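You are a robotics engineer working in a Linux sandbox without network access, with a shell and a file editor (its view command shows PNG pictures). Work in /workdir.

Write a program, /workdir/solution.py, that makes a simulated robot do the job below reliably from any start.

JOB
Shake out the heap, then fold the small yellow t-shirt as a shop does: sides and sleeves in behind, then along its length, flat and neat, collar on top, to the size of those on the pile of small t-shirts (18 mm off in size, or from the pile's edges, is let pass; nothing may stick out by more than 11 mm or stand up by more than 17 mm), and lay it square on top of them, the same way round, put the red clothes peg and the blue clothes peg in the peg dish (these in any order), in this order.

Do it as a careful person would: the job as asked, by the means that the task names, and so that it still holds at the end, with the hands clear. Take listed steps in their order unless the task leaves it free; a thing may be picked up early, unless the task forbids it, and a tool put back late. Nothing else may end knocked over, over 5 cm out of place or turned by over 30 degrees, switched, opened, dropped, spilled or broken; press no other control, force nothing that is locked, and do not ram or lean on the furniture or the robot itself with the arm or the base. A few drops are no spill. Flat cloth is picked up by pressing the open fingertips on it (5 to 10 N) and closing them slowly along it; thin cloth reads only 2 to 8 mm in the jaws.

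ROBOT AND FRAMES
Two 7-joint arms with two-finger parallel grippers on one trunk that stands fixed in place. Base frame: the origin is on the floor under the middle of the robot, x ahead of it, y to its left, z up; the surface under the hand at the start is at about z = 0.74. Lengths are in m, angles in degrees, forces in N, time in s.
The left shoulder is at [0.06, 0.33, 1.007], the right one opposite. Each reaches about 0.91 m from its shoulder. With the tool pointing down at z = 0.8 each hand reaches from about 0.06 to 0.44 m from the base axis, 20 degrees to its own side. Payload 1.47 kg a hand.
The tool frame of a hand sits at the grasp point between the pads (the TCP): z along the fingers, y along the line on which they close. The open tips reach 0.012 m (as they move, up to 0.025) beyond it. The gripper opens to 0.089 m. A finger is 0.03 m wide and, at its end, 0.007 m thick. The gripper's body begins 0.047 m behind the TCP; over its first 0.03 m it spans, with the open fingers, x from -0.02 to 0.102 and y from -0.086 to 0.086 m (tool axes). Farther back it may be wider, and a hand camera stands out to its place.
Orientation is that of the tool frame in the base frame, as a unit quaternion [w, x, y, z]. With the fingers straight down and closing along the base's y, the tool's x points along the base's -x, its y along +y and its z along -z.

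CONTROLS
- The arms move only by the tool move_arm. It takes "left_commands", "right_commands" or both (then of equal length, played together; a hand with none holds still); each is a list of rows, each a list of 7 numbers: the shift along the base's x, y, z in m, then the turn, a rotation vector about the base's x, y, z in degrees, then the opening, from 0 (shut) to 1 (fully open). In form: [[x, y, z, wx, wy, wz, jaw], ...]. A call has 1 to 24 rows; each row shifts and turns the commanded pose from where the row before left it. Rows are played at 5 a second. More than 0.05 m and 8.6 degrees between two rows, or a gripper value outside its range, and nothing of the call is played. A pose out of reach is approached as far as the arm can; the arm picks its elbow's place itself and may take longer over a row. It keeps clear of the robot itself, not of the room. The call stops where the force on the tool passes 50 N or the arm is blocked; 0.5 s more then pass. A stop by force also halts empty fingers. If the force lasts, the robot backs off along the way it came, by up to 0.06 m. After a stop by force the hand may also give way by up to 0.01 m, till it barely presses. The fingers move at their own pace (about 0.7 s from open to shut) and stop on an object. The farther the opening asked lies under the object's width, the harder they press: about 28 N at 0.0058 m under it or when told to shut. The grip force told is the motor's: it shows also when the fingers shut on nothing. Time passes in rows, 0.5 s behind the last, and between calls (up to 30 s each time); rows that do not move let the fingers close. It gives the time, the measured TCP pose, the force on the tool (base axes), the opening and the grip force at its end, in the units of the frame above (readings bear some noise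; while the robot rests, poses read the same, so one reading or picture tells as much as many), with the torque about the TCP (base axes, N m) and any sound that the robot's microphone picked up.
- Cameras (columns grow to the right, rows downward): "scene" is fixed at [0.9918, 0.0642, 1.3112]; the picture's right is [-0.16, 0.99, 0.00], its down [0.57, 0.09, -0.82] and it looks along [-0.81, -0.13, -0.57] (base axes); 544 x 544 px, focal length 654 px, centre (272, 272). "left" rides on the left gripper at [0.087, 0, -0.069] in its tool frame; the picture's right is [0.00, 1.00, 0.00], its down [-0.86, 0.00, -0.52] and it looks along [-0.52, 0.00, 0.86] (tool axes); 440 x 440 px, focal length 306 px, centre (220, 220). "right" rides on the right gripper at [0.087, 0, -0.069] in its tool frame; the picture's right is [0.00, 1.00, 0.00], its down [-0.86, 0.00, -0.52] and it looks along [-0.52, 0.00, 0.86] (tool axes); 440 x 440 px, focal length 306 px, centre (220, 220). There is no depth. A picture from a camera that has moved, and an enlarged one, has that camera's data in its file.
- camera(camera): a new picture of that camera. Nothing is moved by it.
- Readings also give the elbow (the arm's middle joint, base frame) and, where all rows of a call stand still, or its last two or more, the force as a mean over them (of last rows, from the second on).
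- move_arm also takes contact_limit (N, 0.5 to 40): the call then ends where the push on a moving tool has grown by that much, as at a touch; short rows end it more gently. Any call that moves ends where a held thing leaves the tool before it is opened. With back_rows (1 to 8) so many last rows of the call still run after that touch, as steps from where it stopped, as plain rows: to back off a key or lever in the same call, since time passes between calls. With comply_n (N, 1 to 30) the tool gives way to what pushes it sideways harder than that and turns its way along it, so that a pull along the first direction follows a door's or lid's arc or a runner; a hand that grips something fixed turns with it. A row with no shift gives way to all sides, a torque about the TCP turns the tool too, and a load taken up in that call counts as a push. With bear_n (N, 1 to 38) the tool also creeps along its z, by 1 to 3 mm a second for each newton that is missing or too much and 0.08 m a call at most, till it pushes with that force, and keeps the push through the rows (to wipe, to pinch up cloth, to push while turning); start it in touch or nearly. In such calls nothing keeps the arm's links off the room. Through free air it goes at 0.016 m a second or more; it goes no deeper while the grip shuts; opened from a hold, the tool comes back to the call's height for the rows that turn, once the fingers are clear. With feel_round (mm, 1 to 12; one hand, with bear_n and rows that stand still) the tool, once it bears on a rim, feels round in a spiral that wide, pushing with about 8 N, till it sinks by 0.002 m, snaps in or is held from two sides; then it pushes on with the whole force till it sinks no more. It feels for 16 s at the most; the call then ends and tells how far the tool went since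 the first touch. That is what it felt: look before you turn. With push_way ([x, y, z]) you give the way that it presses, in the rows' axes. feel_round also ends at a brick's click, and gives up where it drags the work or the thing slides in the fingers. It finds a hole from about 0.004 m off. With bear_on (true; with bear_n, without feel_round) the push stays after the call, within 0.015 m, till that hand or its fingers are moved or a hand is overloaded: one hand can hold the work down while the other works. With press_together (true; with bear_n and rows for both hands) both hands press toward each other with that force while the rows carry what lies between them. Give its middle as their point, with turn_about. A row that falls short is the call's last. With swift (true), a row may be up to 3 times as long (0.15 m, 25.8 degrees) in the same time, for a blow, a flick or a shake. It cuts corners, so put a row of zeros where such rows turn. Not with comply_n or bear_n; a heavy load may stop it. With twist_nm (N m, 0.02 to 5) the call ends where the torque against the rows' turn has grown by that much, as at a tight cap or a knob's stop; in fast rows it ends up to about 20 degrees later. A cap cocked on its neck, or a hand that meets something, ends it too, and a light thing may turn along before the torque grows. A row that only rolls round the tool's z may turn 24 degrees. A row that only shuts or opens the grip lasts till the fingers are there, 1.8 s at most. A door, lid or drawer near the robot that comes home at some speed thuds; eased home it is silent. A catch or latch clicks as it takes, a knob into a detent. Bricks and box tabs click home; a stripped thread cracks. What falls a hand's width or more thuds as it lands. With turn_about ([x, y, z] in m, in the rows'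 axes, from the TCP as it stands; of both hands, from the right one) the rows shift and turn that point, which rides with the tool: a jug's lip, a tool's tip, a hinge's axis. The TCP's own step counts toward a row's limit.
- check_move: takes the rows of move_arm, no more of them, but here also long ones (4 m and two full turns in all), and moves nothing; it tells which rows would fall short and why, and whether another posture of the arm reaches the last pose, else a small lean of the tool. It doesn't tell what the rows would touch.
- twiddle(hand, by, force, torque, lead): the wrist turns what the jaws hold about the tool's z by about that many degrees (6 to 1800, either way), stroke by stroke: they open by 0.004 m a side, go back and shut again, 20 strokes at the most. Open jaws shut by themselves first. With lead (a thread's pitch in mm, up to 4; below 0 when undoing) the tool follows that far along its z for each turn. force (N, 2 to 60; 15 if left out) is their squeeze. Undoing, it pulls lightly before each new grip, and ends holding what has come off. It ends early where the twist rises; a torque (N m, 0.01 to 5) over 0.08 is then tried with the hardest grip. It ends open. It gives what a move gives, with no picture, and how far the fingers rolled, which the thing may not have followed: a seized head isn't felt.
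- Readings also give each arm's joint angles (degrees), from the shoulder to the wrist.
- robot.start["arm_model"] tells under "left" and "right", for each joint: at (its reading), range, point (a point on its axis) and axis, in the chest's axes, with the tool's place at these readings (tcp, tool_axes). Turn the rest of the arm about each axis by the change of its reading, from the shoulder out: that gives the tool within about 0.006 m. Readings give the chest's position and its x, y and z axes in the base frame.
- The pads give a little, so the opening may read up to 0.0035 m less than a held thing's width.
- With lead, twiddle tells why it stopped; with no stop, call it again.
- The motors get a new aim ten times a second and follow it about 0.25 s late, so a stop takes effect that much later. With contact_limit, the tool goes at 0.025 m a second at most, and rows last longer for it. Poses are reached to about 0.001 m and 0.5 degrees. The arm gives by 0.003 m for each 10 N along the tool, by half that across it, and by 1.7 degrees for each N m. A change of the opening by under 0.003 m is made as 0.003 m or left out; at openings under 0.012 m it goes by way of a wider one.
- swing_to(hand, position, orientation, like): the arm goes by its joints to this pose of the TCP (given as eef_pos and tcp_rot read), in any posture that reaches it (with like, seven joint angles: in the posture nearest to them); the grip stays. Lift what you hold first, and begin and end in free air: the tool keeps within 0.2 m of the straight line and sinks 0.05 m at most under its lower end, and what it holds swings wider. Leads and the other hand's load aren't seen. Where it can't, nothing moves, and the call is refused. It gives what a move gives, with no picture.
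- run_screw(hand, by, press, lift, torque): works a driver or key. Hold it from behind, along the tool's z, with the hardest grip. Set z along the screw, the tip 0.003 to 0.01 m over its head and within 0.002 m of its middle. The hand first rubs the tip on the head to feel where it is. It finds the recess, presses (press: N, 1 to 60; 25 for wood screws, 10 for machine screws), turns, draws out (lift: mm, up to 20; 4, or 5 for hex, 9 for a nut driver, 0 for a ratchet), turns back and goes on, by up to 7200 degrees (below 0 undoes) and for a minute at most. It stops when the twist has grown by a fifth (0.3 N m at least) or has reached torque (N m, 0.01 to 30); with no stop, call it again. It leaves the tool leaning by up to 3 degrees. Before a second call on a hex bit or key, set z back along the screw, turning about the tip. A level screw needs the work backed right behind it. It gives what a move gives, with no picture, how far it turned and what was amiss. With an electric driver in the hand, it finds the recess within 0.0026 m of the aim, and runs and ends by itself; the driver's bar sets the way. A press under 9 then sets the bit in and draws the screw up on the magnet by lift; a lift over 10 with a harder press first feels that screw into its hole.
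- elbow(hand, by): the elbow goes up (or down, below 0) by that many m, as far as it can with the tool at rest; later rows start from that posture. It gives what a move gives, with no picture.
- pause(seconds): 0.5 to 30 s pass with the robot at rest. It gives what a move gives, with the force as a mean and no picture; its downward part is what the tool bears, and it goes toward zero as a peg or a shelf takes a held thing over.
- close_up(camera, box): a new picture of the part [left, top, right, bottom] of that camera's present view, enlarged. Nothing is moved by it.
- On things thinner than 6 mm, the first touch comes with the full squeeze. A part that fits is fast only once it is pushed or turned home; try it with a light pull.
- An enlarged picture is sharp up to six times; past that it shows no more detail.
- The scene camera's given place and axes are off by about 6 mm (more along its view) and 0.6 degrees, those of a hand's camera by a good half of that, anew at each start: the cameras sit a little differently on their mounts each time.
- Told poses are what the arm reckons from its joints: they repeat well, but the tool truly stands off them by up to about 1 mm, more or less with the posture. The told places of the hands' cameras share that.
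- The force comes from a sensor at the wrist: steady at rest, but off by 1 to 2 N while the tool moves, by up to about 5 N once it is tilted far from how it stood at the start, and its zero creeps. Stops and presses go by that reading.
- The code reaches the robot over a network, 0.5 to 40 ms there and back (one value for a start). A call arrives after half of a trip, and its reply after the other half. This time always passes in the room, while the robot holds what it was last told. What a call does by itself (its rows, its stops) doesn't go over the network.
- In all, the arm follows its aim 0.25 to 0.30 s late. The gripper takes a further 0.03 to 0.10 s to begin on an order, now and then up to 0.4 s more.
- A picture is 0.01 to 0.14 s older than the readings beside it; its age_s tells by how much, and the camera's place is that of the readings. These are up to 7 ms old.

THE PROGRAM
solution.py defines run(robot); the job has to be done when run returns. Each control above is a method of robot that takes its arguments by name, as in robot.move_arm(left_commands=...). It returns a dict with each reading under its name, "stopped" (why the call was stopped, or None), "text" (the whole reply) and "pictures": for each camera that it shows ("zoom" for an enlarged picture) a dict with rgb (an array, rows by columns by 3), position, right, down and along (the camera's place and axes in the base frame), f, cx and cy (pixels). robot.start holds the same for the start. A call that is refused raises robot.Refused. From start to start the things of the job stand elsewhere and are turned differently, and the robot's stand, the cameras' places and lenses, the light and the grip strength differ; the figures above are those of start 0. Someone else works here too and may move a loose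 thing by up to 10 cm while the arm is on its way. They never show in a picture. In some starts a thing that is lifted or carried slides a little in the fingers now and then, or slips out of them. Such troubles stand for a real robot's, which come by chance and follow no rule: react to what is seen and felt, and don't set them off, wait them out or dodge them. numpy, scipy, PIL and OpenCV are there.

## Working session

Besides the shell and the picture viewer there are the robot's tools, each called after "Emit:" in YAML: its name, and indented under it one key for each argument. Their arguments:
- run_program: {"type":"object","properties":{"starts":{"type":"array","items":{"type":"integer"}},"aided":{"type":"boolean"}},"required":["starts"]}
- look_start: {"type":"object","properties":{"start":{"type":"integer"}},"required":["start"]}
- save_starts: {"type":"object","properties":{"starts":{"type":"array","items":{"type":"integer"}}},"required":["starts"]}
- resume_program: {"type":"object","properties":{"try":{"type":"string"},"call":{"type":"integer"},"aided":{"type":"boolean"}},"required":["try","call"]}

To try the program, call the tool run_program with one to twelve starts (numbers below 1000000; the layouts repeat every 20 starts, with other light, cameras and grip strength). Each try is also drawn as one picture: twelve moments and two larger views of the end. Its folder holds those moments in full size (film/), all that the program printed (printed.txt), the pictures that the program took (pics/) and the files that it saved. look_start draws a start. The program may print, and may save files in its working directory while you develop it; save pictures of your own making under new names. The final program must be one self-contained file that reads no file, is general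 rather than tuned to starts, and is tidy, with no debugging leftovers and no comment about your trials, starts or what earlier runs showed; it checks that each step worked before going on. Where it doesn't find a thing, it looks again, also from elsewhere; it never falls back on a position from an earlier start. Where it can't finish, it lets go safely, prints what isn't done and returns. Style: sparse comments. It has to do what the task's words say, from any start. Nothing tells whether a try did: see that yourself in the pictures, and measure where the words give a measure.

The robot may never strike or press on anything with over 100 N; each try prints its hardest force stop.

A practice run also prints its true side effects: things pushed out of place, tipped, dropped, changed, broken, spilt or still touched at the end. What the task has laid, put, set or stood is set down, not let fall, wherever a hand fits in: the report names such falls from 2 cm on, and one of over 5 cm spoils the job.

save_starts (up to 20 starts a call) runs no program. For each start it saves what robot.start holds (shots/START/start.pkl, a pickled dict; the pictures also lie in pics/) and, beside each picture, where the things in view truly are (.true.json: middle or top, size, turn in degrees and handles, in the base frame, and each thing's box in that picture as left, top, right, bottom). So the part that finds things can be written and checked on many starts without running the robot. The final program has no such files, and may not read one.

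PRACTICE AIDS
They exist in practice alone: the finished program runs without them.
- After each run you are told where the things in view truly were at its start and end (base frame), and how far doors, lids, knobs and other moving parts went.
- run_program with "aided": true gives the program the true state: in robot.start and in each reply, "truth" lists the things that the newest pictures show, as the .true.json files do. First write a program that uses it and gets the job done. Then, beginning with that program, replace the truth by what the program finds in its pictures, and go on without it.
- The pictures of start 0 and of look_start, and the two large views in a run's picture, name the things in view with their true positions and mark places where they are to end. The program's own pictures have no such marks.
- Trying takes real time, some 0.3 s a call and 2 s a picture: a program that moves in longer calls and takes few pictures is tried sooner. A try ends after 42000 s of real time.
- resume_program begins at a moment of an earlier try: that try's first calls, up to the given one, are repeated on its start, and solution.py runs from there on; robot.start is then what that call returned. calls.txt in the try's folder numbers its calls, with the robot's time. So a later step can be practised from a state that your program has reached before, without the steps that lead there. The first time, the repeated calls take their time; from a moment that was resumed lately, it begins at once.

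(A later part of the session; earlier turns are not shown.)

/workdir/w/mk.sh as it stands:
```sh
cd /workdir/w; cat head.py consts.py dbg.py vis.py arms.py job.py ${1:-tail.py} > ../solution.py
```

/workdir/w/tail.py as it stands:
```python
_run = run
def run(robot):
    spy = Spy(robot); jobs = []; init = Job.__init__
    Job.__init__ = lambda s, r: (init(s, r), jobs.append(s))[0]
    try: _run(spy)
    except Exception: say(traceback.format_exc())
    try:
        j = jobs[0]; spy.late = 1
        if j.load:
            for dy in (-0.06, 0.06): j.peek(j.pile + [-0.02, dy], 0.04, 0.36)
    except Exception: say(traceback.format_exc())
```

```bash
cd /workdir; sed -n 340,670p w/job.py
```

```text
    def fold_side(self, side):
        """Folds one side in: the left hand takes the hem's corner and the right hand the sleeve."""
        for attempt in range(4):
            hem_out, sleeve_out = self.excess(side)
            say('side', side, self.origin, angle(self.axis), 'excess', hem_out, sleeve_out)
            if max(hem_out, sleeve_out) < 0.03 or attempt == 3:
                return max(hem_out, sleeve_out) < 0.03
            origin, u, v = self.origin, self.axis, side * leftof(self.axis)
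            rim = self.shirt.edge
            along = (rim - origin) @ u
            grips = {}
            if hem_out >= 0.03:
                xy = rim[np.argmax(np.where(along < 0.08, rim @ (v - 0.7 * u), -9))] - 0.011 * v + 0.015 * u
                grips['left'] = self.stand('left', xy, angle(u) - (12 if side > 0 else 50), 44)
            if sleeve_out >= 0.03:
                xy = rim[np.argmax(np.where(along > 0.27, rim @ (v + 0.25 * u), -9))] - 0.014 * v - 0.008 * u
                grips['right'] = self.stand('right', xy, angle(u) + 12 * (side > 0))
            # The first fold also draws the shirt over, so that the left hand gets to its other side.
            need = np.clip(1.1 * (span('left', origin - 0.16 * v) - 0.8), 0, 0.045) * (side > 0 and len(grips) == 2)
            if self.arms.pinch(grips, lift=0.015):
                paths = {}
                for hand, (nib, rot) in grips.items():
                    along, out = (nib[:2] - origin) @ u, (nib[:2] - origin) @ v
                    pull = next((p for p in np.linspace(need, 0, 6) if self.arms.room.hand_gap(nib + [*p * v, 0.03], rot) > 0.004), 0)
                    start, end = out + pull - 0.004, pull + 2 * self.crease(along) - out + SLACK[hand][side]
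                    say('  fold', hand, along, out, pull, end)
                    paths[hand] = [at(origin + along * u + (start + (end - start) * share) * v,
                                      z + rise * (start - end) + (nib[2] - TABLE) * (share < 0.3)) for share, z, rise in ARC]
                self.lay_over(paths, 0.035, -v)
            self.home()
            self.align(-side, *((WAIST, self.half) if side > 0 else (SIDE, self.crease(SIDE))))
            self.extent()

    def pinch_end(self, middle, u, base=0., fold=False):
        """Takes an end of the folded shirt with both hands and tells where; u leads from that end into the cloth."""
        v = leftof(u) * np.sign(u[0])
        grips = {}
        for hand, side in zip(HANDS, (1, -1)):
            back = self.shirt.flank(middle, leftof(u), 1, side * np.sign(u[0]) * np.linspace(HOLD - 0.012, HOLD + 0.012, 5))
            if np.median(back) < 0.05:
                return None
            grips[hand] = middle + side * HOLD * v + ((0.003 if fold else 0.012) - np.median(back)) * u
        poses = {h: (at(grips[h], base), reaching(h, at(grips[h], base + 0.03), rot, 0.625))
                 for h, rot in outward(grips['left'], v).items()}
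        if self.arms.pinch(poses, lift=0.015, toward=u * fold):
            self.arms.grip.update(outward(grips['left'], v))
            return grips

    def fold_length(self):
        """Lays the hem over onto the collar."""
        for attempt in range(4):
            sides = [self.shirt.flank(self.origin, self.axis, side, SIDE) for side in (1, -1)]
            self.align(1, SIDE, np.mean(sides, 0))
            length = self.extent()
            origin, u = self.origin, self.axis
            say('strip', origin, angle(u), length, np.sum(sides, 0))
            if length < 0.33 or attempt == 3:
                return length < 0.33
            fold = length - self.size[0]
            grips = self.pinch_end(origin + 0.1 * u, u)
            if grips:
                back = next((b for b in np.arange(0.025, 0.16, 0.005)
                             if span('left', grips['left'] + (2 * fold - 0.027 - b) * u) < 0.8), 0.16)
                say('  back', back, fold)
                paths = {}
                for hand, xy in grips.items():
                    hem = (xy - origin) @ u - 0.012
                    start, end = hem + 0.032 - back, 2 * fold - hem - 0.015 - back
                    paths[hand] = [at(xy + (start + (end - start) * share - hem - 0.012) * u, z + 0.008 + 1.1 * rise * (end - start))
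                                   for share, z, rise in ARC]
                self.lay_over(paths, 0.04, u)
            self.home()

    def fold(self):
        """Folds the flat shirt; gives the result's middle, axis, length and width."""
        if self.fold_side(1):
            self.align(1, SIDE, self.crease(SIDE))
            if self.fold_side(-1) and self.fold_length():
                return self.packet(self.shirt.centre, angle(self.axis))

    # Stacking

    def slide(self, middle, goal, turn):
        """Presses the open fingertips of both hands on the folded shirt, and moves and turns it on the table."""
        arms = self.arms

        def stop(hand, share, z):
            v = way(76 + turn * (share - 0.5)) * (1 if hand == 'left' else -1)
            nib = at(middle + share * (goal - middle) + 0.066 * v, z)
            return nib, reaching(hand, nib + 0.02 * UP, facing(angle(v)), 0.628)

        if not arms.travel({h: (*stop(h, 0, 0.07), 1.) for h in HANDS}):
            return
        arms.move({h: [stop(h, 0, z) for z in (0.04, 0.02, 0.008, 0.002)] for h in HANDS})
        low = {h: arms.nib(h)[2] - TABLE - np.clip((PRESS - arms.force(h)[2]) * 0.0012, -0.003, 0.005) for h in HANDS}
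        arms.move({h: [stop(h, share, low[h]) for share in (0, 0, *np.linspace(0.1, 1, 10))] for h in HANDS}, bear_n=PRESS)
        arms.move({h: [(arms.nib(h) + z * UP,) for z in (0.02, 0.065)] for h in HANDS})

    def turn_round(self, packet, goal, wanted):
        """Turns the folded shirt clockwise until its axis points the wanted way, and brings it to a place."""
        for attempt in range(4):
            middle, u = packet[:2]
            turn = (wanted - angle(u) - 40) % 360 - 320
            if abs(turn) < 10 + 2 * attempt and norm(goal - middle) < 0.02:
                break
            steps = max(1, np.ceil(-turn / 88))
            place_next = np.array([goal[0], middle[1] + (goal[1] - middle[1]) / steps])
            self.slide(middle, place_next, turn / steps)
            self.park(['left'])
            packet = self.packet(place_next, angle(u) + turn / steps)
        return packet

    def plan_push(self, goal, wanted):
        """The push on an edge of the pile that takes it nearest to a place and axis: its lean and its stops."""
        shift, turn = goal - self.pile, wrap(wanted - angle(self.pile_axis))
        shares, plans = np.linspace(0, 1, 5), []
        for quarter, skew in product(range(4), range(-24, 25, 6)):
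            normal, depth, spin = angle(self.pile_axis) + 90 * quarter, self.size[quarter % 2] / 2, turn
            for _ in range(2):
                far = max(0.003, shift @ way(normal + skew + spin / 2))
                spin = np.clip(turn, -4 - 200 * far, 4 + 200 * far)
            middles = self.pile + far * (shares * way(normal + skew + spin * shares / 2)).T
            aside = -depth * np.tan(np.radians(skew)) - 0.0064 * np.radians(spin) / max(far, 0.05)
            stops = [(m - depth * way(a) + aside * leftof(way(a)), a) for m, a in zip(middles, normal + spin * shares)]
            options = [(16, 0)] * bool(abs(wrap(normal - azimuth('right', stops[0][0]))) < 110) + BACKWARD
            tilts = next((t for t in options if all(0.16 < stretch('right', *pusher(*s, *t)[:2]) < 0.614 for s in stops[::4])), None)
            if tilts:
                cost = norm(goal - middles[-1]) + 0.0015 * abs(turn - spin) + 0.0001 * abs(skew) + 0.0004 * beyond(abs(tilts[1]), -tilts[0])
                plans.append((cost, tilts, stops, middles[-1], spin))
        return min(plans, key=lambda plan: plan[0])[1:]

    def push_pile(self, goal, wanted):
        arms = self.arms
        tilts, stops, expected, spin = self.plan_push(goal, wanted)
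        say('push', tilts, stops[0], 'to', expected, angle(self.pile_axis) + spin)
        for clear in (0.02, 0.045):
            (start, rot, jaw), (end, _, _) = (pusher(xy - clear * way(a), a, *tilts) for xy, a in stops[::4])
            if not arms.travel({'right': (start + 0.1 * UP, rot, jaw)}):
                break
            arms.move({'right': [(start + 0.045 * UP, rot)]})
            if arms.move({'right': [(start, rot)]}, 0.02, contact_limit=6):
                self.pile_home = self.pile_home or (self.pile, angle(self.pile_axis))
                arms.move({'right': [pusher(*stop, *tilts) for stop in stops] + [(end + 0.003 * UP,), (end + 0.1 * UP,)]}, 0.025)
                self.pile, self.pile_axis = expected, way(angle(self.pile_axis) + spin)
                break
        self.find_pile(around(self.pile, 0.2))

    def restore_pile(self):
        """Pushes the pile back to where it stood."""
        if not self.pile_home:
            return
        goal, wanted = self.pile_home
        self.park(['left'])
        self.find_pile(around(self.pile, 0.2))
        for attempt in range(6):
            off = norm(goal - self.pile)
            if max(off, 0.002 * abs(wanted - angle(self.pile_axis))) < 0.007 + 0.003 * attempt:
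                break
            self.push_pile(goal + (off > 0.07) * np.array([-0.006, 0.025]), wanted)
        if norm(goal - self.pile) > 0.04:
            raise Unfinished('the pile is not back in its place')
        self.pile_home = None

    def lay_on_pile(self, packet, base, aim):
        """Lifts the folded shirt by its fold and lays it on the pile, collar end first; tells whether it was held."""
        arms = self.arms
        middle, u, length, _ = packet
        grips = self.pinch_end(middle, u, base, fold=True)
        if not grips:
            return True
        centre, reach = np.mean(list(grips.values()), 0), (grips['left'] - grips['right']) / 2
        drop, ahead = length - 0.012, self.pile_axis

        def both(stops, step=0.045):
            return arms.carry({h: [at(xy + side * reach, z) for xy, z in stops] for h, side in zip(HANDS, (1, -1))}, step)

        high, top = PILE + drop + 0.02, aim + (length / 2 + 0.016) * ahead
        held = both([(centre + 0.02 * u, base + 0.05), (centre + 0.045 * u, base + 0.14), (centre + 0.06 * u, high)])
        if held:
            reach = norm(reach) * leftof(ahead)
            arms.grip.update(outward(aim - 0.1 * ahead + reach, reach))
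            lay = (0.02, drop - 0.005), (0.45 * drop, 0.7 * drop), (0.85 * drop, 0.33 * drop), (drop, 0.035), (drop + 0.012, 0.016)
            held = both([(top + share * (centre + 0.06 * u - top), high) for share in (0.12, 0.03, 0)]) \
                and both([(top - back * ahead, PILE + z) for back, z in lay], 0.035)
        if held:
            arms.release(HANDS, -ahead)
        for hand in [] if held else arms.holding(HANDS):
            self.park([h for h in HANDS if h != hand])
            self.trail(hand)
        return held

    def misfit(self):
        """How far the four edges of the shirt lie beyond those of the pile: near, right, far and left."""
        spots = (self.shirt.edge - self.pile) @ np.array([self.pile_axis, leftof(self.pile_axis)]).T
        return np.r_[-np.percentile(spots, 3, 0), np.percentile(spots, 97, 0)] - np.tile(self.size / 2, 2)

    def stack(self, packet):
        """Brings the pile within reach of both hands and lays the shirt on it; gives the worst edge's error."""
        self.find_pile(around(self.pile, 0.2))
        berth, beside = self.berth()
        packet = self.turn_round(packet, *beside)
        for _ in range(6):
            if self.strain(self.pile, self.pile_axis) < 0.008 and self.pile[0] > self.edge + 0.08:
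                break
            self.push_pile(*berth)
        packet, base, shift, worst = self.packet(packet[0], angle(packet[1])), 0., np.zeros(2), np.inf
        for attempt in range(4):
            if not self.lay_on_pile(packet, base, self.pile + shift):
                return np.inf
            self.park(['left'])
            seen = self.packet(self.pile, angle(self.pile_axis), PILE)
            if norm(seen[0] - self.pile) > 0.1:
                packet = self.packet(seen[0], angle(packet[1]))
                continue
            packet, base, edges = seen, PILE, self.misfit()
            frame = np.array([self.pile_axis, leftof(self.pile_axis)])
            self.load = frame @ (packet[0] - self.pile), wrap(angle(packet[1]) - angle(self.pile_axis))
            off, worst = (edges[2:] - edges[:2]) / 2, np.abs(edges).max()
            say('RESULT', edges, off, self.load, packet[2:])
            if worst < 0.011 + 0.002 * attempt or np.abs(off).max() < 0.006 and abs(self.load[1]) < 4:
                break
            shift = shift - np.clip(off, -0.015, 0.015) @ frame * 0.7
        return worst

    def do_shirt(self):
        state = 'heap'
        for tries_left in (2, 1, 0):
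            self.flatten(state)
            packet, worst = self.fold(), np.inf
            if packet and np.abs(packet[2:] - self.size).max() < (0.022 if tries_left else 0.06):
                worst = self.stack(packet)
            if worst < 0.02 or not tries_left:
                break
            self.load = state = None
            for miss in range(5):
                self.home()
                state = self.shake_out(self.shirt.tip(way(60 + 30 * miss)), 0.02)
                if state:
                    break
            self.restore_pile()
            self.home()
            state = state or 'heap'
        if worst >= 0.02:
            raise Unfinished('the t-shirt does not lie neatly folded on the pile')

    # Pegs

    def peg_grip(self, view, colour, xy, heading):
        """The place and opening at which the fingers fit beside a peg."""
        others = [b.mask for kind in ('red', 'blue', 'teal') if kind != colour for b in view.things(kind, 0.0003, 0.02)]
        room, u = Room({0.03: np.max(others + [np.zeros(GN, 'u1')], 0)}), way(heading)

        def cost(along, across, width):
            tips = corners(xy + along * u + across * leftof(u), u, 0.03, width + 0.016)
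            tips = np.vstack([tips, (tips + tips[::-1]) / 2])
            return 3 * beyond(0.006 - room.gap([at(p, 0) for p in tips])) + 0.4 * abs(along) + abs(across) - width / 2
        along, across, width = cheapest(cost, (0, 0.008, -0.008), np.linspace(-0.006, 0.006, 7), (0.045, 0.039, 0.033))
        return xy + along * u + across * leftof(u), width, along

    def put_peg(self, colour, side):
        arms = self.arms
        beside = np.array([self.edge + 0.2, self.base[1] + 0.33])

        def pick(kind, least, most):
            return lambda view: min((b for b in view.things(kind, least, most) if b.centre[1] > self.base[1] - 0.1
                                     and b.centre[0] > self.edge), key=lambda b: norm(b.centre - beside), default=None)

        find_peg, find_dish = pick(colour, 0.0004, 0.003), pick('teal', 0.005, 0.02)
        middle, lying = beside + [0.04, 0], beside - [0.1, 0]
        for attempt in range(7):
            middle, u, length, width = self.find('the peg dish', find_dish, [middle] + around(beside, 0.2), 0.027, 0.3).frame(0)
            u = u if length > width else way(natural('right', middle, angle(u) + 90))
            peg = find_peg(View(self.view.pic, 0.012))
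            if peg and np.abs([u, leftof(u)] @ (peg.centre - middle)).max() < 0.035:
                return
            if attempt == 6:
                raise Unfinished(f'the {colour} peg is not in the dish')
            peg = self.find(f'the {colour} peg', find_peg, [peg.centre if peg else lying] + around(beside, 0.2), 0.008, 0.24)
            lying, heading = peg.centre, natural('right', peg.centre, angle(peg.long_axis()))
            rot = facing(heading, PEG_LEAN)
            xy, opening, along = self.peg_grip(self.view, colour, lying, heading)
            if not arms.travel({'right': (at(xy, 0.06), rot, opening / FULL)}):
                continue
            close = find_peg(self.look(0.008))
            if close is None or norm(close.centre - lying) > 0.015:
                continue
            xy = xy + (close.centre - lying) / 2
            say('peg', colour, lying, close.centre, xy, heading, opening, 'dish', middle, angle(u))
            arms.move({'right': [(at(xy, 0.03), rot)]})
            arms.move({'right': [(at(xy, 0.001), rot)]}, 0.01, contact_limit=4)
            low = arms.nib('right')[2] - TABLE
            if low < 0.009:
                arms.play({'right': [[0, 0, 0.0015, 0, 0, 0, 0.33], [0, 0, 0, 0, 0, 0, 0.1], [0, 0, 0, 0, 0, 0, 0.1]]})
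            arms.move({'right': [(at(xy, 0.043), rot)]}, 0.025)
            grip = arms.now['right_width']
            if low > 0.009 or not 0.0095 < grip < 0.026:
                arms.move({'right': [(at(xy, low + 0.008), rot), (at(xy, low + 0.008), rot, 0.4), (at(xy, 0.07), rot)]})
                continue
            goal, turned = middle + side * 0.012 * leftof(u) + along * u, facing(*stance('right', middle, angle(u), PEG_LEAN))
            if arms.move({'right': [(at(goal, 0.043), turned)]}, 0.035) and arms.there('right', at(goal, 0.043)):
                arms.move({'right': [(at(goal, low + 0.001), turned)]}, 0.01, contact_limit=3)
                if arms.nib('right')[2] - TABLE > low + 0.019:
                    arms.move({'right': [(at(goal, 0.043), turned), (at(xy, 0.043), rot), (at(xy, low + 0.003), rot)]}, 0.03)
            arms.play({'right': [[0, 0, z, 0, 0, 0, (grip + 0.008) / FULL] for z in (0, 0, 0.004, 0.015, 0.03)]})

    def do_pegs(self):
        self.rest['left'], self.gaze = (np.array([0.68, 0.27, 1.22]), facing(0, 45), 1.), 45
        self.park(['left'])
        self.put_peg('red', -1)
        self.put_peg('blue', 1)


def run(robot):
    job = Job(robot)
    undone = []
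    for step in (job.survey, job.do_shirt, job.restore_pile, job.do_pegs, job.park):
        try:
            step()
        except (Unfinished, robot.Refused) as trouble:
            undone.append(str(trouble))
            job.let_go()
            if step == job.survey:
                break
    print('Not done: ' + '; '.join(undone) if undone else 'Done.')
```

```bash
cd /workdir; cat w/fake.py; cat w/mock3.py; cat w/ev.py; cat w/lg.py; cat w/segt.py; cat w/st.py
```

```text
SH = {'poly': None, 'on': False}
def flat_poly(o, u, k=1.):
    h = [(0, .1725), (.27, .1725), (.262, .215), (.345, .23), (.43, .16), (.46, .06)]
    return np.array([o + k * a * u + b * leftof(u) for a, b in h + [(a, -b) for a, b in h[::-1]]])
def rect(c, u, L, W):
    SH['rect'] = np.array(c), u, L, W
    SH['poly'] = corners(c, u, L, W)
real_shirt = View.shirt
def fake_shirt(self):
    if SH['poly'] is None: return real_shirt(self)
    if SH['on']: return next(iter(View(self.pic, 0.035).things('green', 0.01)), None)
    m = cv2.fillPoly(np.zeros(GN, 'u1'), [cell(SH['poly']).round().astype('i4')], 1) & self.seen
    return next(iter(blobs(m, 0.004)), None)
View.shirt = fake_shirt
real_motif = View.motif
View.motif = lambda s: real_motif(s) & (SH['poly'] is None)
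real_holding = Arms.holding
Arms.holding = lambda s, hs: list(hs) if SH['poly'] is not None else real_holding(s, hs)
real_release = Arms.release
def fake_release(s, hands, away=np.zeros(2)):
    f = sys._getframe(1)
    if f.f_code.co_name == 'lay_over': f = f.f_back
    L = f.f_locals; name = f.f_code.co_name
    mid = np.mean([s.nib(h)[:2] for h in hands], 0)
    if SH['poly'] is None: pass
    elif name == 'trail':
        SH['poly'] = np.array([mid + a * LINE + b * leftof(LINE) for a, b in ((-.01, 0), (.1, .06), (.4, .08), (.48, 0), (.4, -.08), (.1, -.06))])
    elif name == 'spread':
        if L['drag'][0] > 0: SH['poly'] = flat_poly(mid - 0.29 * L['drag'], L['drag'], 0.93)
        else: SH['poly'] = flat_poly(mid + 0.01 * L['drag'], -L['drag'])
    elif name == 'fold_side':
        P = SH['poly'] - L['origin']; a, b = P @ L['u'], P @ L['v']
        SH['poly'] = L['origin'] + a[:, None] * L['u'] + (np.minimum(b, L['self'].crease(a)) + L['pull'])[:, None] * L['v']
    elif name == 'fold_length':
        rect(L['origin'] + (L['fold'] - L['back'] + 0.115) * L['u'], L['u'], 0.23, 0.205)
    elif name == 'lay_on_pile':
        SH['on'] = True
    real_release(s, hands, away)
Arms.release = fake_release
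real_slide = Job.slide
def slide(s, middle, goal, turn):
    real_slide(s, middle, goal, turn)
    c, u, L, W = SH['rect']; rect(goal, way(angle(u) + turn), L, W)
Job.slide = slide
real_survey = Job.survey
def survey(s):
    real_survey(s); a = s.arms; c = s.shirt.centre
    if not OFFLINE:
        for k in range(3):
            xy, out = s.shirt.inside(s.shirt.flap(), 0.023 + 0.008 * k)
            if a.pinch({'right': s.stand('right', xy, natural('right', xy, angle(out)))}, 0.045): break
        a.carry({'right': [at(xy, 0.2)]}, 0.1); a.grip['right'] = facing(-40)
        a.carry({'right': [at([0.5, -0.5], 0.62), at([0.2, -1.1], 0.6)]}, 0.1)
        a.play({'right': [[0, 0, 0, 0, 0, 0, 1]] * 4})
    SH['poly'] = np.array([c + 0.1 * way(t) for t in range(0, 360, 30)])
    s.home()
Job.survey = survey
OFFLINE = 'mock' in sys.modules or 'mock3' in sys.argv[0]
import sys, os, json, numpy as np, cv2
sys.path.insert(0,'/workdir/w')
from mock import *
from util import project
class Free:
    def __init__(s,k): s.k=k; s.at=k.at; s.p,s.R,s.P,s.A=k.fk(k.at)
    def fk(s,q): return s.p,s.R,s.P,s.A
    def ik(s,p,R,q,n=0): s.p,s.R=p,R; return np.radians([20,0,0,90,0,90,0]),0
class Mock3(Mock):
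    def gap(s): return 1 if len(sys.argv)<3 else Mock.gap(s)
    def elbow(s,**k): return s.reply('ELBOW')
    def __init__(s,i):
        Mock.__init__(s,i); s.k={h:Free(k) if len(sys.argv)<3 else k for h,k in s.k.items()}; s.things={}
        for cam in ('scene','left','right'):
            for t in json.load(open(f'/workdir/shots/{i}/pics/000_{cam}.true.json'))['things']:
                if 'centre' in t: s.things[t['name']]=t
        from lay import LAY
        s.things={k:v for k,v in LAY[i].items() if isinstance(v,dict)}; s.edge=LAY[i]['edge']; s.things['small folded green t-shirt']['size']=[0.2,0.223,0.02]
        s.start['truth']=[]; s.heap=np.array(s.things['small yellow t-shirt']['centre'])
        if 'small folded green t-shirt' not in s.things: s.things['small folded green t-shirt']=dict(centre=list(s.heap+[0,-0.35,0]),size=[.215,.244,.021],yaw=-85)
    def move_arm(s,**k):
        f=sys._getframe(1); names={}
        while f: names[f.f_code.co_name]=f.f_locals; f=f.f_back
        if 'push_pile' in names and 'path' in names['push_pile']:
            L=names['push_pile']; t=s.things['small folded green t-shirt']; t['centre'][:2]=list(L['expected']); t['yaw']=sol.angle(L['self'].pile_axis)+L['spin']*(L['self'].pile is not L['expected'])-90
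        if 'put_peg' in names and 'move' not in names and 'goal' in names['put_peg']:
            L=names['put_peg']; s.things[L['colour']+' clothes peg']['centre'][:2]=list(L['goal']); s.things[L['colour']+' clothes peg']['yaw']=sol.angle(L['u'])
        r=Mock.move_arm(s,**k)
        if 'put_peg' in names: r['right_width']=0.016
        return r
    def camera(s,camera):
        r=s.reply(); p,R,_,_=s.k[camera].fk(s.q[camera])
        pic=dict(position=p+R@[0.087,0,-0.069],right=R@[0,1,0],down=R@[-0.855,0,-0.519],along=R@[-0.519,0,0.855],f=306,cx=220,cy=220)
        im=np.zeros((440,440,3),'u1'); im[:]=(120,100,90)
        def poly(P,c):
            uv,z=project(pic,P)
            if (z>0.01).all(): cv2.fillPoly(im,[np.round((uv-0.5)*16).astype('i4')],c,cv2.LINE_AA,4)
        e=s.edge
        for x in np.arange(e,1.3,0.2):
            for y in np.arange(-1.2,0.8,0.2): poly([[x,y,.74],[x+.21,y,.74],[x+.21,y+.21,.74],[x,y+.21,.74]],(185,140,98))
        for n,c,z in (('small folded green t-shirt',(70,120,85),.781),('peg dish',(20,90,95),.768),('red clothes peg',(170,30,25),.75),('blue clothes peg',(25,60,160),.75)):
            t=s.things.get(n)
            if not t: continue
            a=np.radians(t['yaw']); u=np.array([np.cos(a),np.sin(a)]); v=np.array([-u[1],u[0]])
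            poly([[*(t['centre'][:2]+i*u*t['size'][0]/2+j*v*t['size'][1]/2),z] for i,j in ((1,1),(1,-1),(-1,-1),(-1,1))],c)
        if sol.SH['poly'] is None: poly([[*(s.heap[:2]+0.1*np.array([np.cos(t),np.sin(t)])),0.75] for t in np.arange(0,6.28,0.5)],(190,145,25))
        pic['rgb']=im; r['pictures']={camera:pic}; return r
os.makedirs('/tmp/m'+sys.argv[1],exist_ok=True); os.chdir('/tmp/m'+sys.argv[1]); sys.path.insert(0,'/workdir')
import solution as sol
if len(sys.argv)<3: sol.Arms.askew=lambda s,h:0
sol.run(Mock3(int(sys.argv[1])))
import sys,re
for d in sys.argv[1:]:
    print('==',d); L=open(f'/workdir/runs/{d}/log.txt').read().split('\n'); last=''
    for l in L:
        if l.startswith('#'): last=l; shown=False
        elif l.startswith('     >'):
            if 'do_pegs.park' in last or re.search(r'\] (park|let_go)',last): continue
            if not shown: print(re.sub(r' F\[[^]]*\]| w0\.\d+|do_shirt\.|/\d+','',last)[:190]); shown=True
            print('     ',l[7:].replace('out of reach, approached as far as the arm can','OOR')[:200])
import sys,re
d=sys.argv[1]; a,b=(int(sys.argv[2]),int(sys.argv[3])) if len(sys.argv)>3 else (0,9999); n=0
for l in open(f'/workdir/runs/{d}/log.txt'):
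    m=re.match(r'#(\d+)',l)
    if m: n=int(m[1])
    if not a<=n<=b or ' look ' in l or 'truth {' in l: continue
    l=re.sub(r'fake_release\.|slide\.(?=slide)|survey\.(?=survey)','',l.rstrip()); l=re.sub(r'\s+',' ',l); l=l.replace('[ ','[').replace(' ]',']')
    if len(sys.argv)<5: l=re.sub(r' F\[[^]]*\]| w0\.\d+','',l)
    print(l[:250])
import sys; sys.path.insert(0,'/workdir/w')
from rv import *
exec(open('/workdir/w/head.py').read()); exec(open('/workdir/w/vis.py').read())
def crop(v,im,size=300,W=0.72):
    c=v.pic['position'][:2]+[0.12,0.04]; u0,v0=cell(c+W/2).astype(int); n=int(W/RES)
    return cv2.resize(np.pad(im,((200,200),(200,200),(0,0)))[v0+200:v0+200+n,u0+200:u0+200+n],(size,size),interpolation=cv2.INTER_AREA)
def sheet(ims,n,name='a'):
    ims=ims+[ims[0]*0]*(-len(ims)%n); save(f'/workdir/w/{name}.png',np.vstack([np.hstack(ims[i:i+n]) for i in range(0,len(ims),n)]))
def alls(pat):
    return [(os.path.basename(d),)+l for d in sorted(glob.glob('/workdir/runs/'+pat)) for l in looks(d) if l[2]=='right']
if __name__=='__main__':
    ims=[]
    for name,f,n,cam,t,tag in alls(sys.argv[1]):
        if not eval(sys.argv[2]): continue
        v=View(load(f)); b=v.shirt(); im=v.rgb.astype('u1')
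        if b is not None: cv2.polylines(im,[cell(b.edge).round().astype(int)],True,(0,0,255),1)
        im=crop(v,im,320); cv2.putText(im,f'{name} {n}',(3,12),0,0.45,(255,0,0),1); ims.append(im)
    sheet(ims[:30],6)
import sys; sys.path.insert(0,'/workdir/w')
from util import *
def heights(p,q,c,z0,z1,W=0.36,res=0.001):
    box=(c[0]-W/2,c[0]+W/2,c[1]-W/2,c[1]+W/2)
    def prep(p):
        g=np.log(p['rgb'][...,:2].astype('f4').mean(2)+8)
        r=dict(p); r['rgb']=cv2.GaussianBlur(g,(0,0),0.8)-cv2.GaussianBlur(g,(0,0),5); return r
    a,b=prep(p),prep(q); zs=np.arange(z0,z1,0.001); S=[]
    G=lambda x:cv2.GaussianBlur(x,(0,0),4)
    for z in zs:
        A,B=ortho(a,*box,res,z),ortho(b,*box,res,z)
        S.append(G(G(A*B)/np.sqrt(G(A*A)*G(B*B)+1e-10)))
    S=np.array(S); H=cv2.medianBlur(zs[S.argmax(0)].astype('f4'),5)
    return H,S.max(0),box
def show(p,q,c,base,size=480,W=0.36):
    H,Q,box=heights(p,q,c,0.73,base+0.07,W)
    im=ortho(p,*box,0.001,base+0.02)[:H.shape[0],:H.shape[1]]
    hm=cv2.applyColorMap(np.clip((H-base)/0.05*255,0,255).astype('u1'),cv2.COLORMAP_TURBO)[...,::-1].copy(); hm[Q<0.35]//=3
    m=cv2.erode(((im[...,2]<0.35*im[...,1])&(im[...,0]>im[...,1])).astype('u1'),np.ones((13,13)))>0
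    m&=Q>0.4
    pc=np.round((np.percentile(H[m],[5,25,50,75,95,99.5])-base)*1000).astype(int) if m.any() else []
    hm=cv2.resize(hm,(size,size)); cv2.putText(hm,str(pc),(5,18),0,0.55,(255,255,255),1)
    return np.vstack([cv2.resize(im,(size,size)),hm])
def pairs(d):
    ps=[load(f) for f in sorted(glob.glob(d+'/pics/*right.png'))]
    return [(p,q) for p,q in zip(ps,ps[1:]) if abs(np.linalg.norm(p['position']-q['position'])-0.12)<0.01 and p['along'][2]<-0.99 and q['along'][2]<-0.99]
if __name__=='__main__':
    out=[]
    for d in sys.argv[1:]:
        for p,q in pairs('/workdir/runs/'+d):
            c=(p['position']+q['position'])/2
            out.append(show(p,q,c[:2]+[0.03,0],0.781 if c[2]>1.09 else 0.74))
    save('/workdir/w/a.png',np.hstack(out))
```

```bash
cd /workdir; sh w/mk.sh "fake.py tail.py"; for i in 0 5 9 11 3 14; do (timeout 200 python3 w/mock3.py $i > /tmp/o$i.txt 2>&1; echo "== $i: $(tail -1 /tmp/o$i.txt)"; grep -A12 Traceback /tmp/m$i/log.txt | head -30; grep -E '^push|^berth|RESULT' /tmp/m$i/log.txt | cut -c1-170) ; done
```

```text
== 0: Done.
berth [ 0.495 -0.46 ] 15 [ 0.6  -0.16] 20 0.0042
push (0, 0) (array([ 0.592, -0.634]), np.float64(94.10140523468641)) to [ 0.497 -0.459] 15.0
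push (0, 0) (array([ 0.592, -0.634]), np.float64(94.0550902555371)) to [ 0.497 -0.459] 15.0
push (0, 0) (array([ 0.592, -0.634]), np.float64(94.0550902555371)) to [ 0.497 -0.459] 15.0
push (0, 0) (array([ 0.592, -0.634]), np.float64(94.0550902555371)) to [ 0.497 -0.459] 15.0
push (0, 0) (array([ 0.592, -0.634]), np.float64(94.0550902555371)) to [ 0.497 -0.459] 15.0
push (0, 0) (array([ 0.592, -0.634]), np.float64(94.0550902555371)) to [ 0.497 -0.459] 15.0
RESULT [-0.003 -0.002 -0.003 -0.002] [-0. -0.] (array([0., 0.]), np.float64(-0.003789739253420521)) (np.float64(0.22703867633690367), np.float64(0.20338936648877423))
== 5: Done.
berth [ 0.519 -0.44 ] 15 [ 0.564 -0.18 ] 10 0.0183
push (0, 15) (array([ 0.64 , -0.752]), np.float64(93.06986875553059)) to [ 0.525 -0.438] 15.0
push (0, 15) (array([ 0.64 , -0.752]), np.float64(93.08432595334703)) to [ 0.525 -0.438] 15.0
push (0, 15) (array([ 0.64 , -0.752]), np.float64(93.08432595334703)) to [ 0.525 -0.438] 15.0
push (0, 15) (array([ 0.64 , -0.752]), np.float64(93.08432595334703)) to [ 0.525 -0.438] 15.0
push (0, 15) (array([ 0.64 , -0.752]), np.float64(93.08432595334703)) to [ 0.525 -0.438] 15.0
push (0, 15) (array([ 0.64 , -0.752]), np.float64(93.08432595334703)) to [ 0.525 -0.438] 15.0
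RESULT [-0.004 -0.003 -0.003 -0.002] [0. 0.] (array([0.001, 0.   ]), np.float64(-0.08079270387707993)) (np.float64(0.2266841763431336), np.float64(0.20267181554508268))
== 9: Done.
berth [ 0.523 -0.44 ] 15 [ 0.568 -0.19 ] 10 0.0402
push (0, 15) (array([ 0.644, -0.743]), np.float64(103.08907698738435)) to [ 0.533 -0.436] 15.0
push (0, 15) (array([ 0.644, -0.743]), np.float64(103.07486363968164)) to [ 0.533 -0.436] 15.0
push (0, 15) (array([ 0.644, -0.743]), np.float64(103.06122524702273)) to [ 0.533 -0.436] 15.0
push (0, 15) (array([ 0.644, -0.743]), np.float64(103.10069045699069)) to [ 0.533 -0.436] 15.0
push (0, 15) (array([ 0.644, -0.743]), np.float64(103.10069045699069)) to [ 0.533 -0.436] 15.0
push (0, 15) (array([ 0.644, -0.743]), np.float64(103.07486363968164)) to [ 0.533 -0.436] 15.0
RESULT [-0.004 -0.003 -0.004 -0.003] [0. 0.] (array([0.001, 0.   ]), np.float64(-0.17532547013780686)) (np.float64(0.22604788006951138), np.float64(0.20369476504558903))
== 11: Done.
berth [ 0.519 -0.44 ] 20 [ 0.564 -0.17 ] 10 0.02
push (-7, 28) (array([ 0.647, -0.793]), np.float64(109.92556741781011)) to [ 0.519 -0.44 ] 20.0
push (-7, 28) (array([ 0.648, -0.794]), np.float64(109.77690204447977)) to [ 0.52 -0.44] 20.0
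push (-7, 28) (array([ 0.647, -0.793]), np.float64(109.91177738881136)) to [ 0.519 -0.44 ] 20.0
push (-7, 28) (array([ 0.648, -0.794]), np.float64(109.87460299978869)) to [ 0.52 -0.44] 20.0
push (-7, 28) (array([ 0.647, -0.793]), np.float64(109.91177738881136)) to [ 0.519 -0.44 ] 20.0
push (-7, 28) (array([ 0.648, -0.794]), np.float64(109.87460299978869)) to [ 0.52 -0.44] 20.0
RESULT [-0.005 -0.002 -0.003 -0.003] [ 0.001 -0.   ] (array([0.001, 0.   ]), np.float64(-0.007957625445925487)) (np.float64(0.2271228068036475), np.float64(0.203778369142
== 3: Done.
berth [ 0.488 -0.46 ] 15 [ 0.538 -0.19 ] 10 0.0049
push (0, 28) (array([ 0.668, -0.755]), np.float64(92.84864751160157)) to [ 0.486 -0.462] 15.0
push (0, 28) (array([ 0.668, -0.755]), np.float64(92.98744938839162)) to [ 0.486 -0.462] 15.0
push (0, 28) (array([ 0.668, -0.755]), np.float64(92.95816429537881)) to [ 0.486 -0.462] 15.0
push (0, 28) (array([ 0.668, -0.755]), np.float64(92.98744938839162)) to [ 0.486 -0.462] 15.0
push (0, 28) (array([ 0.668, -0.755]), np.float64(92.95816429537881)) to [ 0.486 -0.462] 15.0
push (0, 28) (array([ 0.668, -0.755]), np.float64(92.98744938839162)) to [ 0.486 -0.462] 15.0
RESULT [-0.003 -0.002 -0.004 -0.002] [-0.001  0.   ] (array([-0.,  0.]), np.float64(-0.02315854520364269)) (np.float64(0.22601103854696544), np.float64(0.2033227801787943
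== 14: Done.
berth [ 0.472 -0.47 ] 15 [ 0.62 -0.12] 20 0.005
push (0, 0) (array([ 0.492, -0.647]), np.float64(78.8460301535141)) to [ 0.469 -0.47 ] 6.2316
push (0, 0) (array([ 0.492, -0.647]), np.float64(78.83799244312468)) to [ 0.469 -0.47 ] 6.228
push (0, 0) (array([ 0.492, -0.647]), np.float64(78.89519156091875)) to [ 0.469 -0.47 ] 6.2807
push (0, 0) (array([ 0.492, -0.647]), np.float64(78.83799244312468)) to [ 0.469 -0.47 ] 6.2337
push (0, 0) (array([ 0.492, -0.647]), np.float64(78.82344870458827)) to [ 0.469 -0.47 ] 6.2121
push (0, 0) (array([ 0.492, -0.647]), np.float64(78.88068550046142)) to [ 0.469 -0.47 ] 6.2655
RESULT [-0.004 -0.003 -0.004 -0.003] [0. 0.] (array([0.001, 0.   ]), np.float64(0.25910246558288463)) (np.float64(0.22575005182233543), np.float64(0.20369797184556981))
```

```bash
cd /workdir; sed -i "s/if 'push_pile' in names and 'path' in names\['push_pile'\]:/if 'push_pile' in names and 'end' in names['push_pile'] and 'find_pile' not in names:/" w/mock3.py; for i in 0 5 11 14; do (timeout 200 python3 w/mock3.py $i > /tmp/o$i.txt 2>&1; echo "== $i: $(tail -1 /tmp/o$i.txt)"; grep -A12 Traceback /tmp/m$i/log.txt | head -30; grep -E '^push|^berth|RESULT' /tmp/m$i/log.txt | cut -c1-170) ; done; sh w/mk.sh; python3 -c "import ast;ast.parse(open('solution.py').read())"
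```

```text
== 0: Done.
berth [ 0.495 -0.46 ] 15 [ 0.6  -0.16] 20 0.0042
push (0, 0) (array([ 0.592, -0.634]), np.float64(94.10140523468641)) to [ 0.497 -0.459] 15.0
RESULT [-0.003 -0.002 -0.003 -0.002] [0. 0.] (array([0.001, 0.   ]), np.float64(-0.061541742801978216)) (np.float64(0.22666908474684616), np.float64(0.20369522398560114))
push (16, 0) (array([ 0.445, -0.365]), np.float64(284.89213742333817)) to [ 0.53  -0.509] 4.1014
push (16, 0) (array([ 0.5  , -0.407]), np.float64(274.27635115348403)) to [ 0.537 -0.534] 4.1014
== 5: Done.
berth [ 0.519 -0.44 ] 15 [ 0.564 -0.18 ] 10 0.0183
push (0, 15) (array([ 0.64 , -0.752]), np.float64(93.06986875553059)) to [ 0.525 -0.438] 15.0
RESULT [-0.003 -0.002 -0.003 -0.002] [0. 0.] (array([0., 0.]), np.float64(-0.19764141514650646)) (np.float64(0.22684063611303096), np.float64(0.20364199386689952))
push (16, 0) (array([ 0.483, -0.341]), np.float64(285.06132273225404)) to [ 0.597 -0.625] 3.0699
push (16, 0) (array([ 0.558, -0.523]), np.float64(273.3527615180145)) to [ 0.607 -0.649] 3.0699
== 11: Done.
berth [ 0.519 -0.44 ] 20 [ 0.564 -0.17 ] 10 0.02
push (-7, 28) (array([ 0.647, -0.793]), np.float64(109.92556741781011)) to [ 0.519 -0.44 ] 20.0
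RESULT [-0.004 -0.003 -0.004 -0.003] [ 0. -0.] (array([ 0.001, -0.   ]), np.float64(-0.08333437222637485)) (np.float64(0.22670008265243857), np.float64(0.2035899413613919
push (16, 0) (array([ 0.483, -0.342]), np.float64(290.0063630090376)) to [ 0.603 -0.671] 19.9256
push (16, 0) (array([ 0.567, -0.573]), np.float64(289.9223911736847)) to [ 0.612 -0.695] 19.9256
== 14: Done.
berth [ 0.472 -0.47 ] 15 [ 0.62 -0.12] 20 0.005
push (0, 0) (array([ 0.492, -0.647]), np.float64(78.8460301535141)) to [ 0.469 -0.47 ] 6.2316
push (16, 0) (array([ 0.354, -0.493]), np.float64(6.215867886212139)) to [ 0.472 -0.47 ] 10.8159
RESULT [-0.003 -0.003 -0.004 -0.002] [-0.001  0.   ] (array([-0.,  0.]), np.float64(0.10060115701298855)) (np.float64(0.22703103088992246), np.float64(0.20384212564133738
push (16, 0) (array([ 0.482, -0.362]), np.float64(280.8140446364732)) to [ 0.475 -0.537] -6.6031
```

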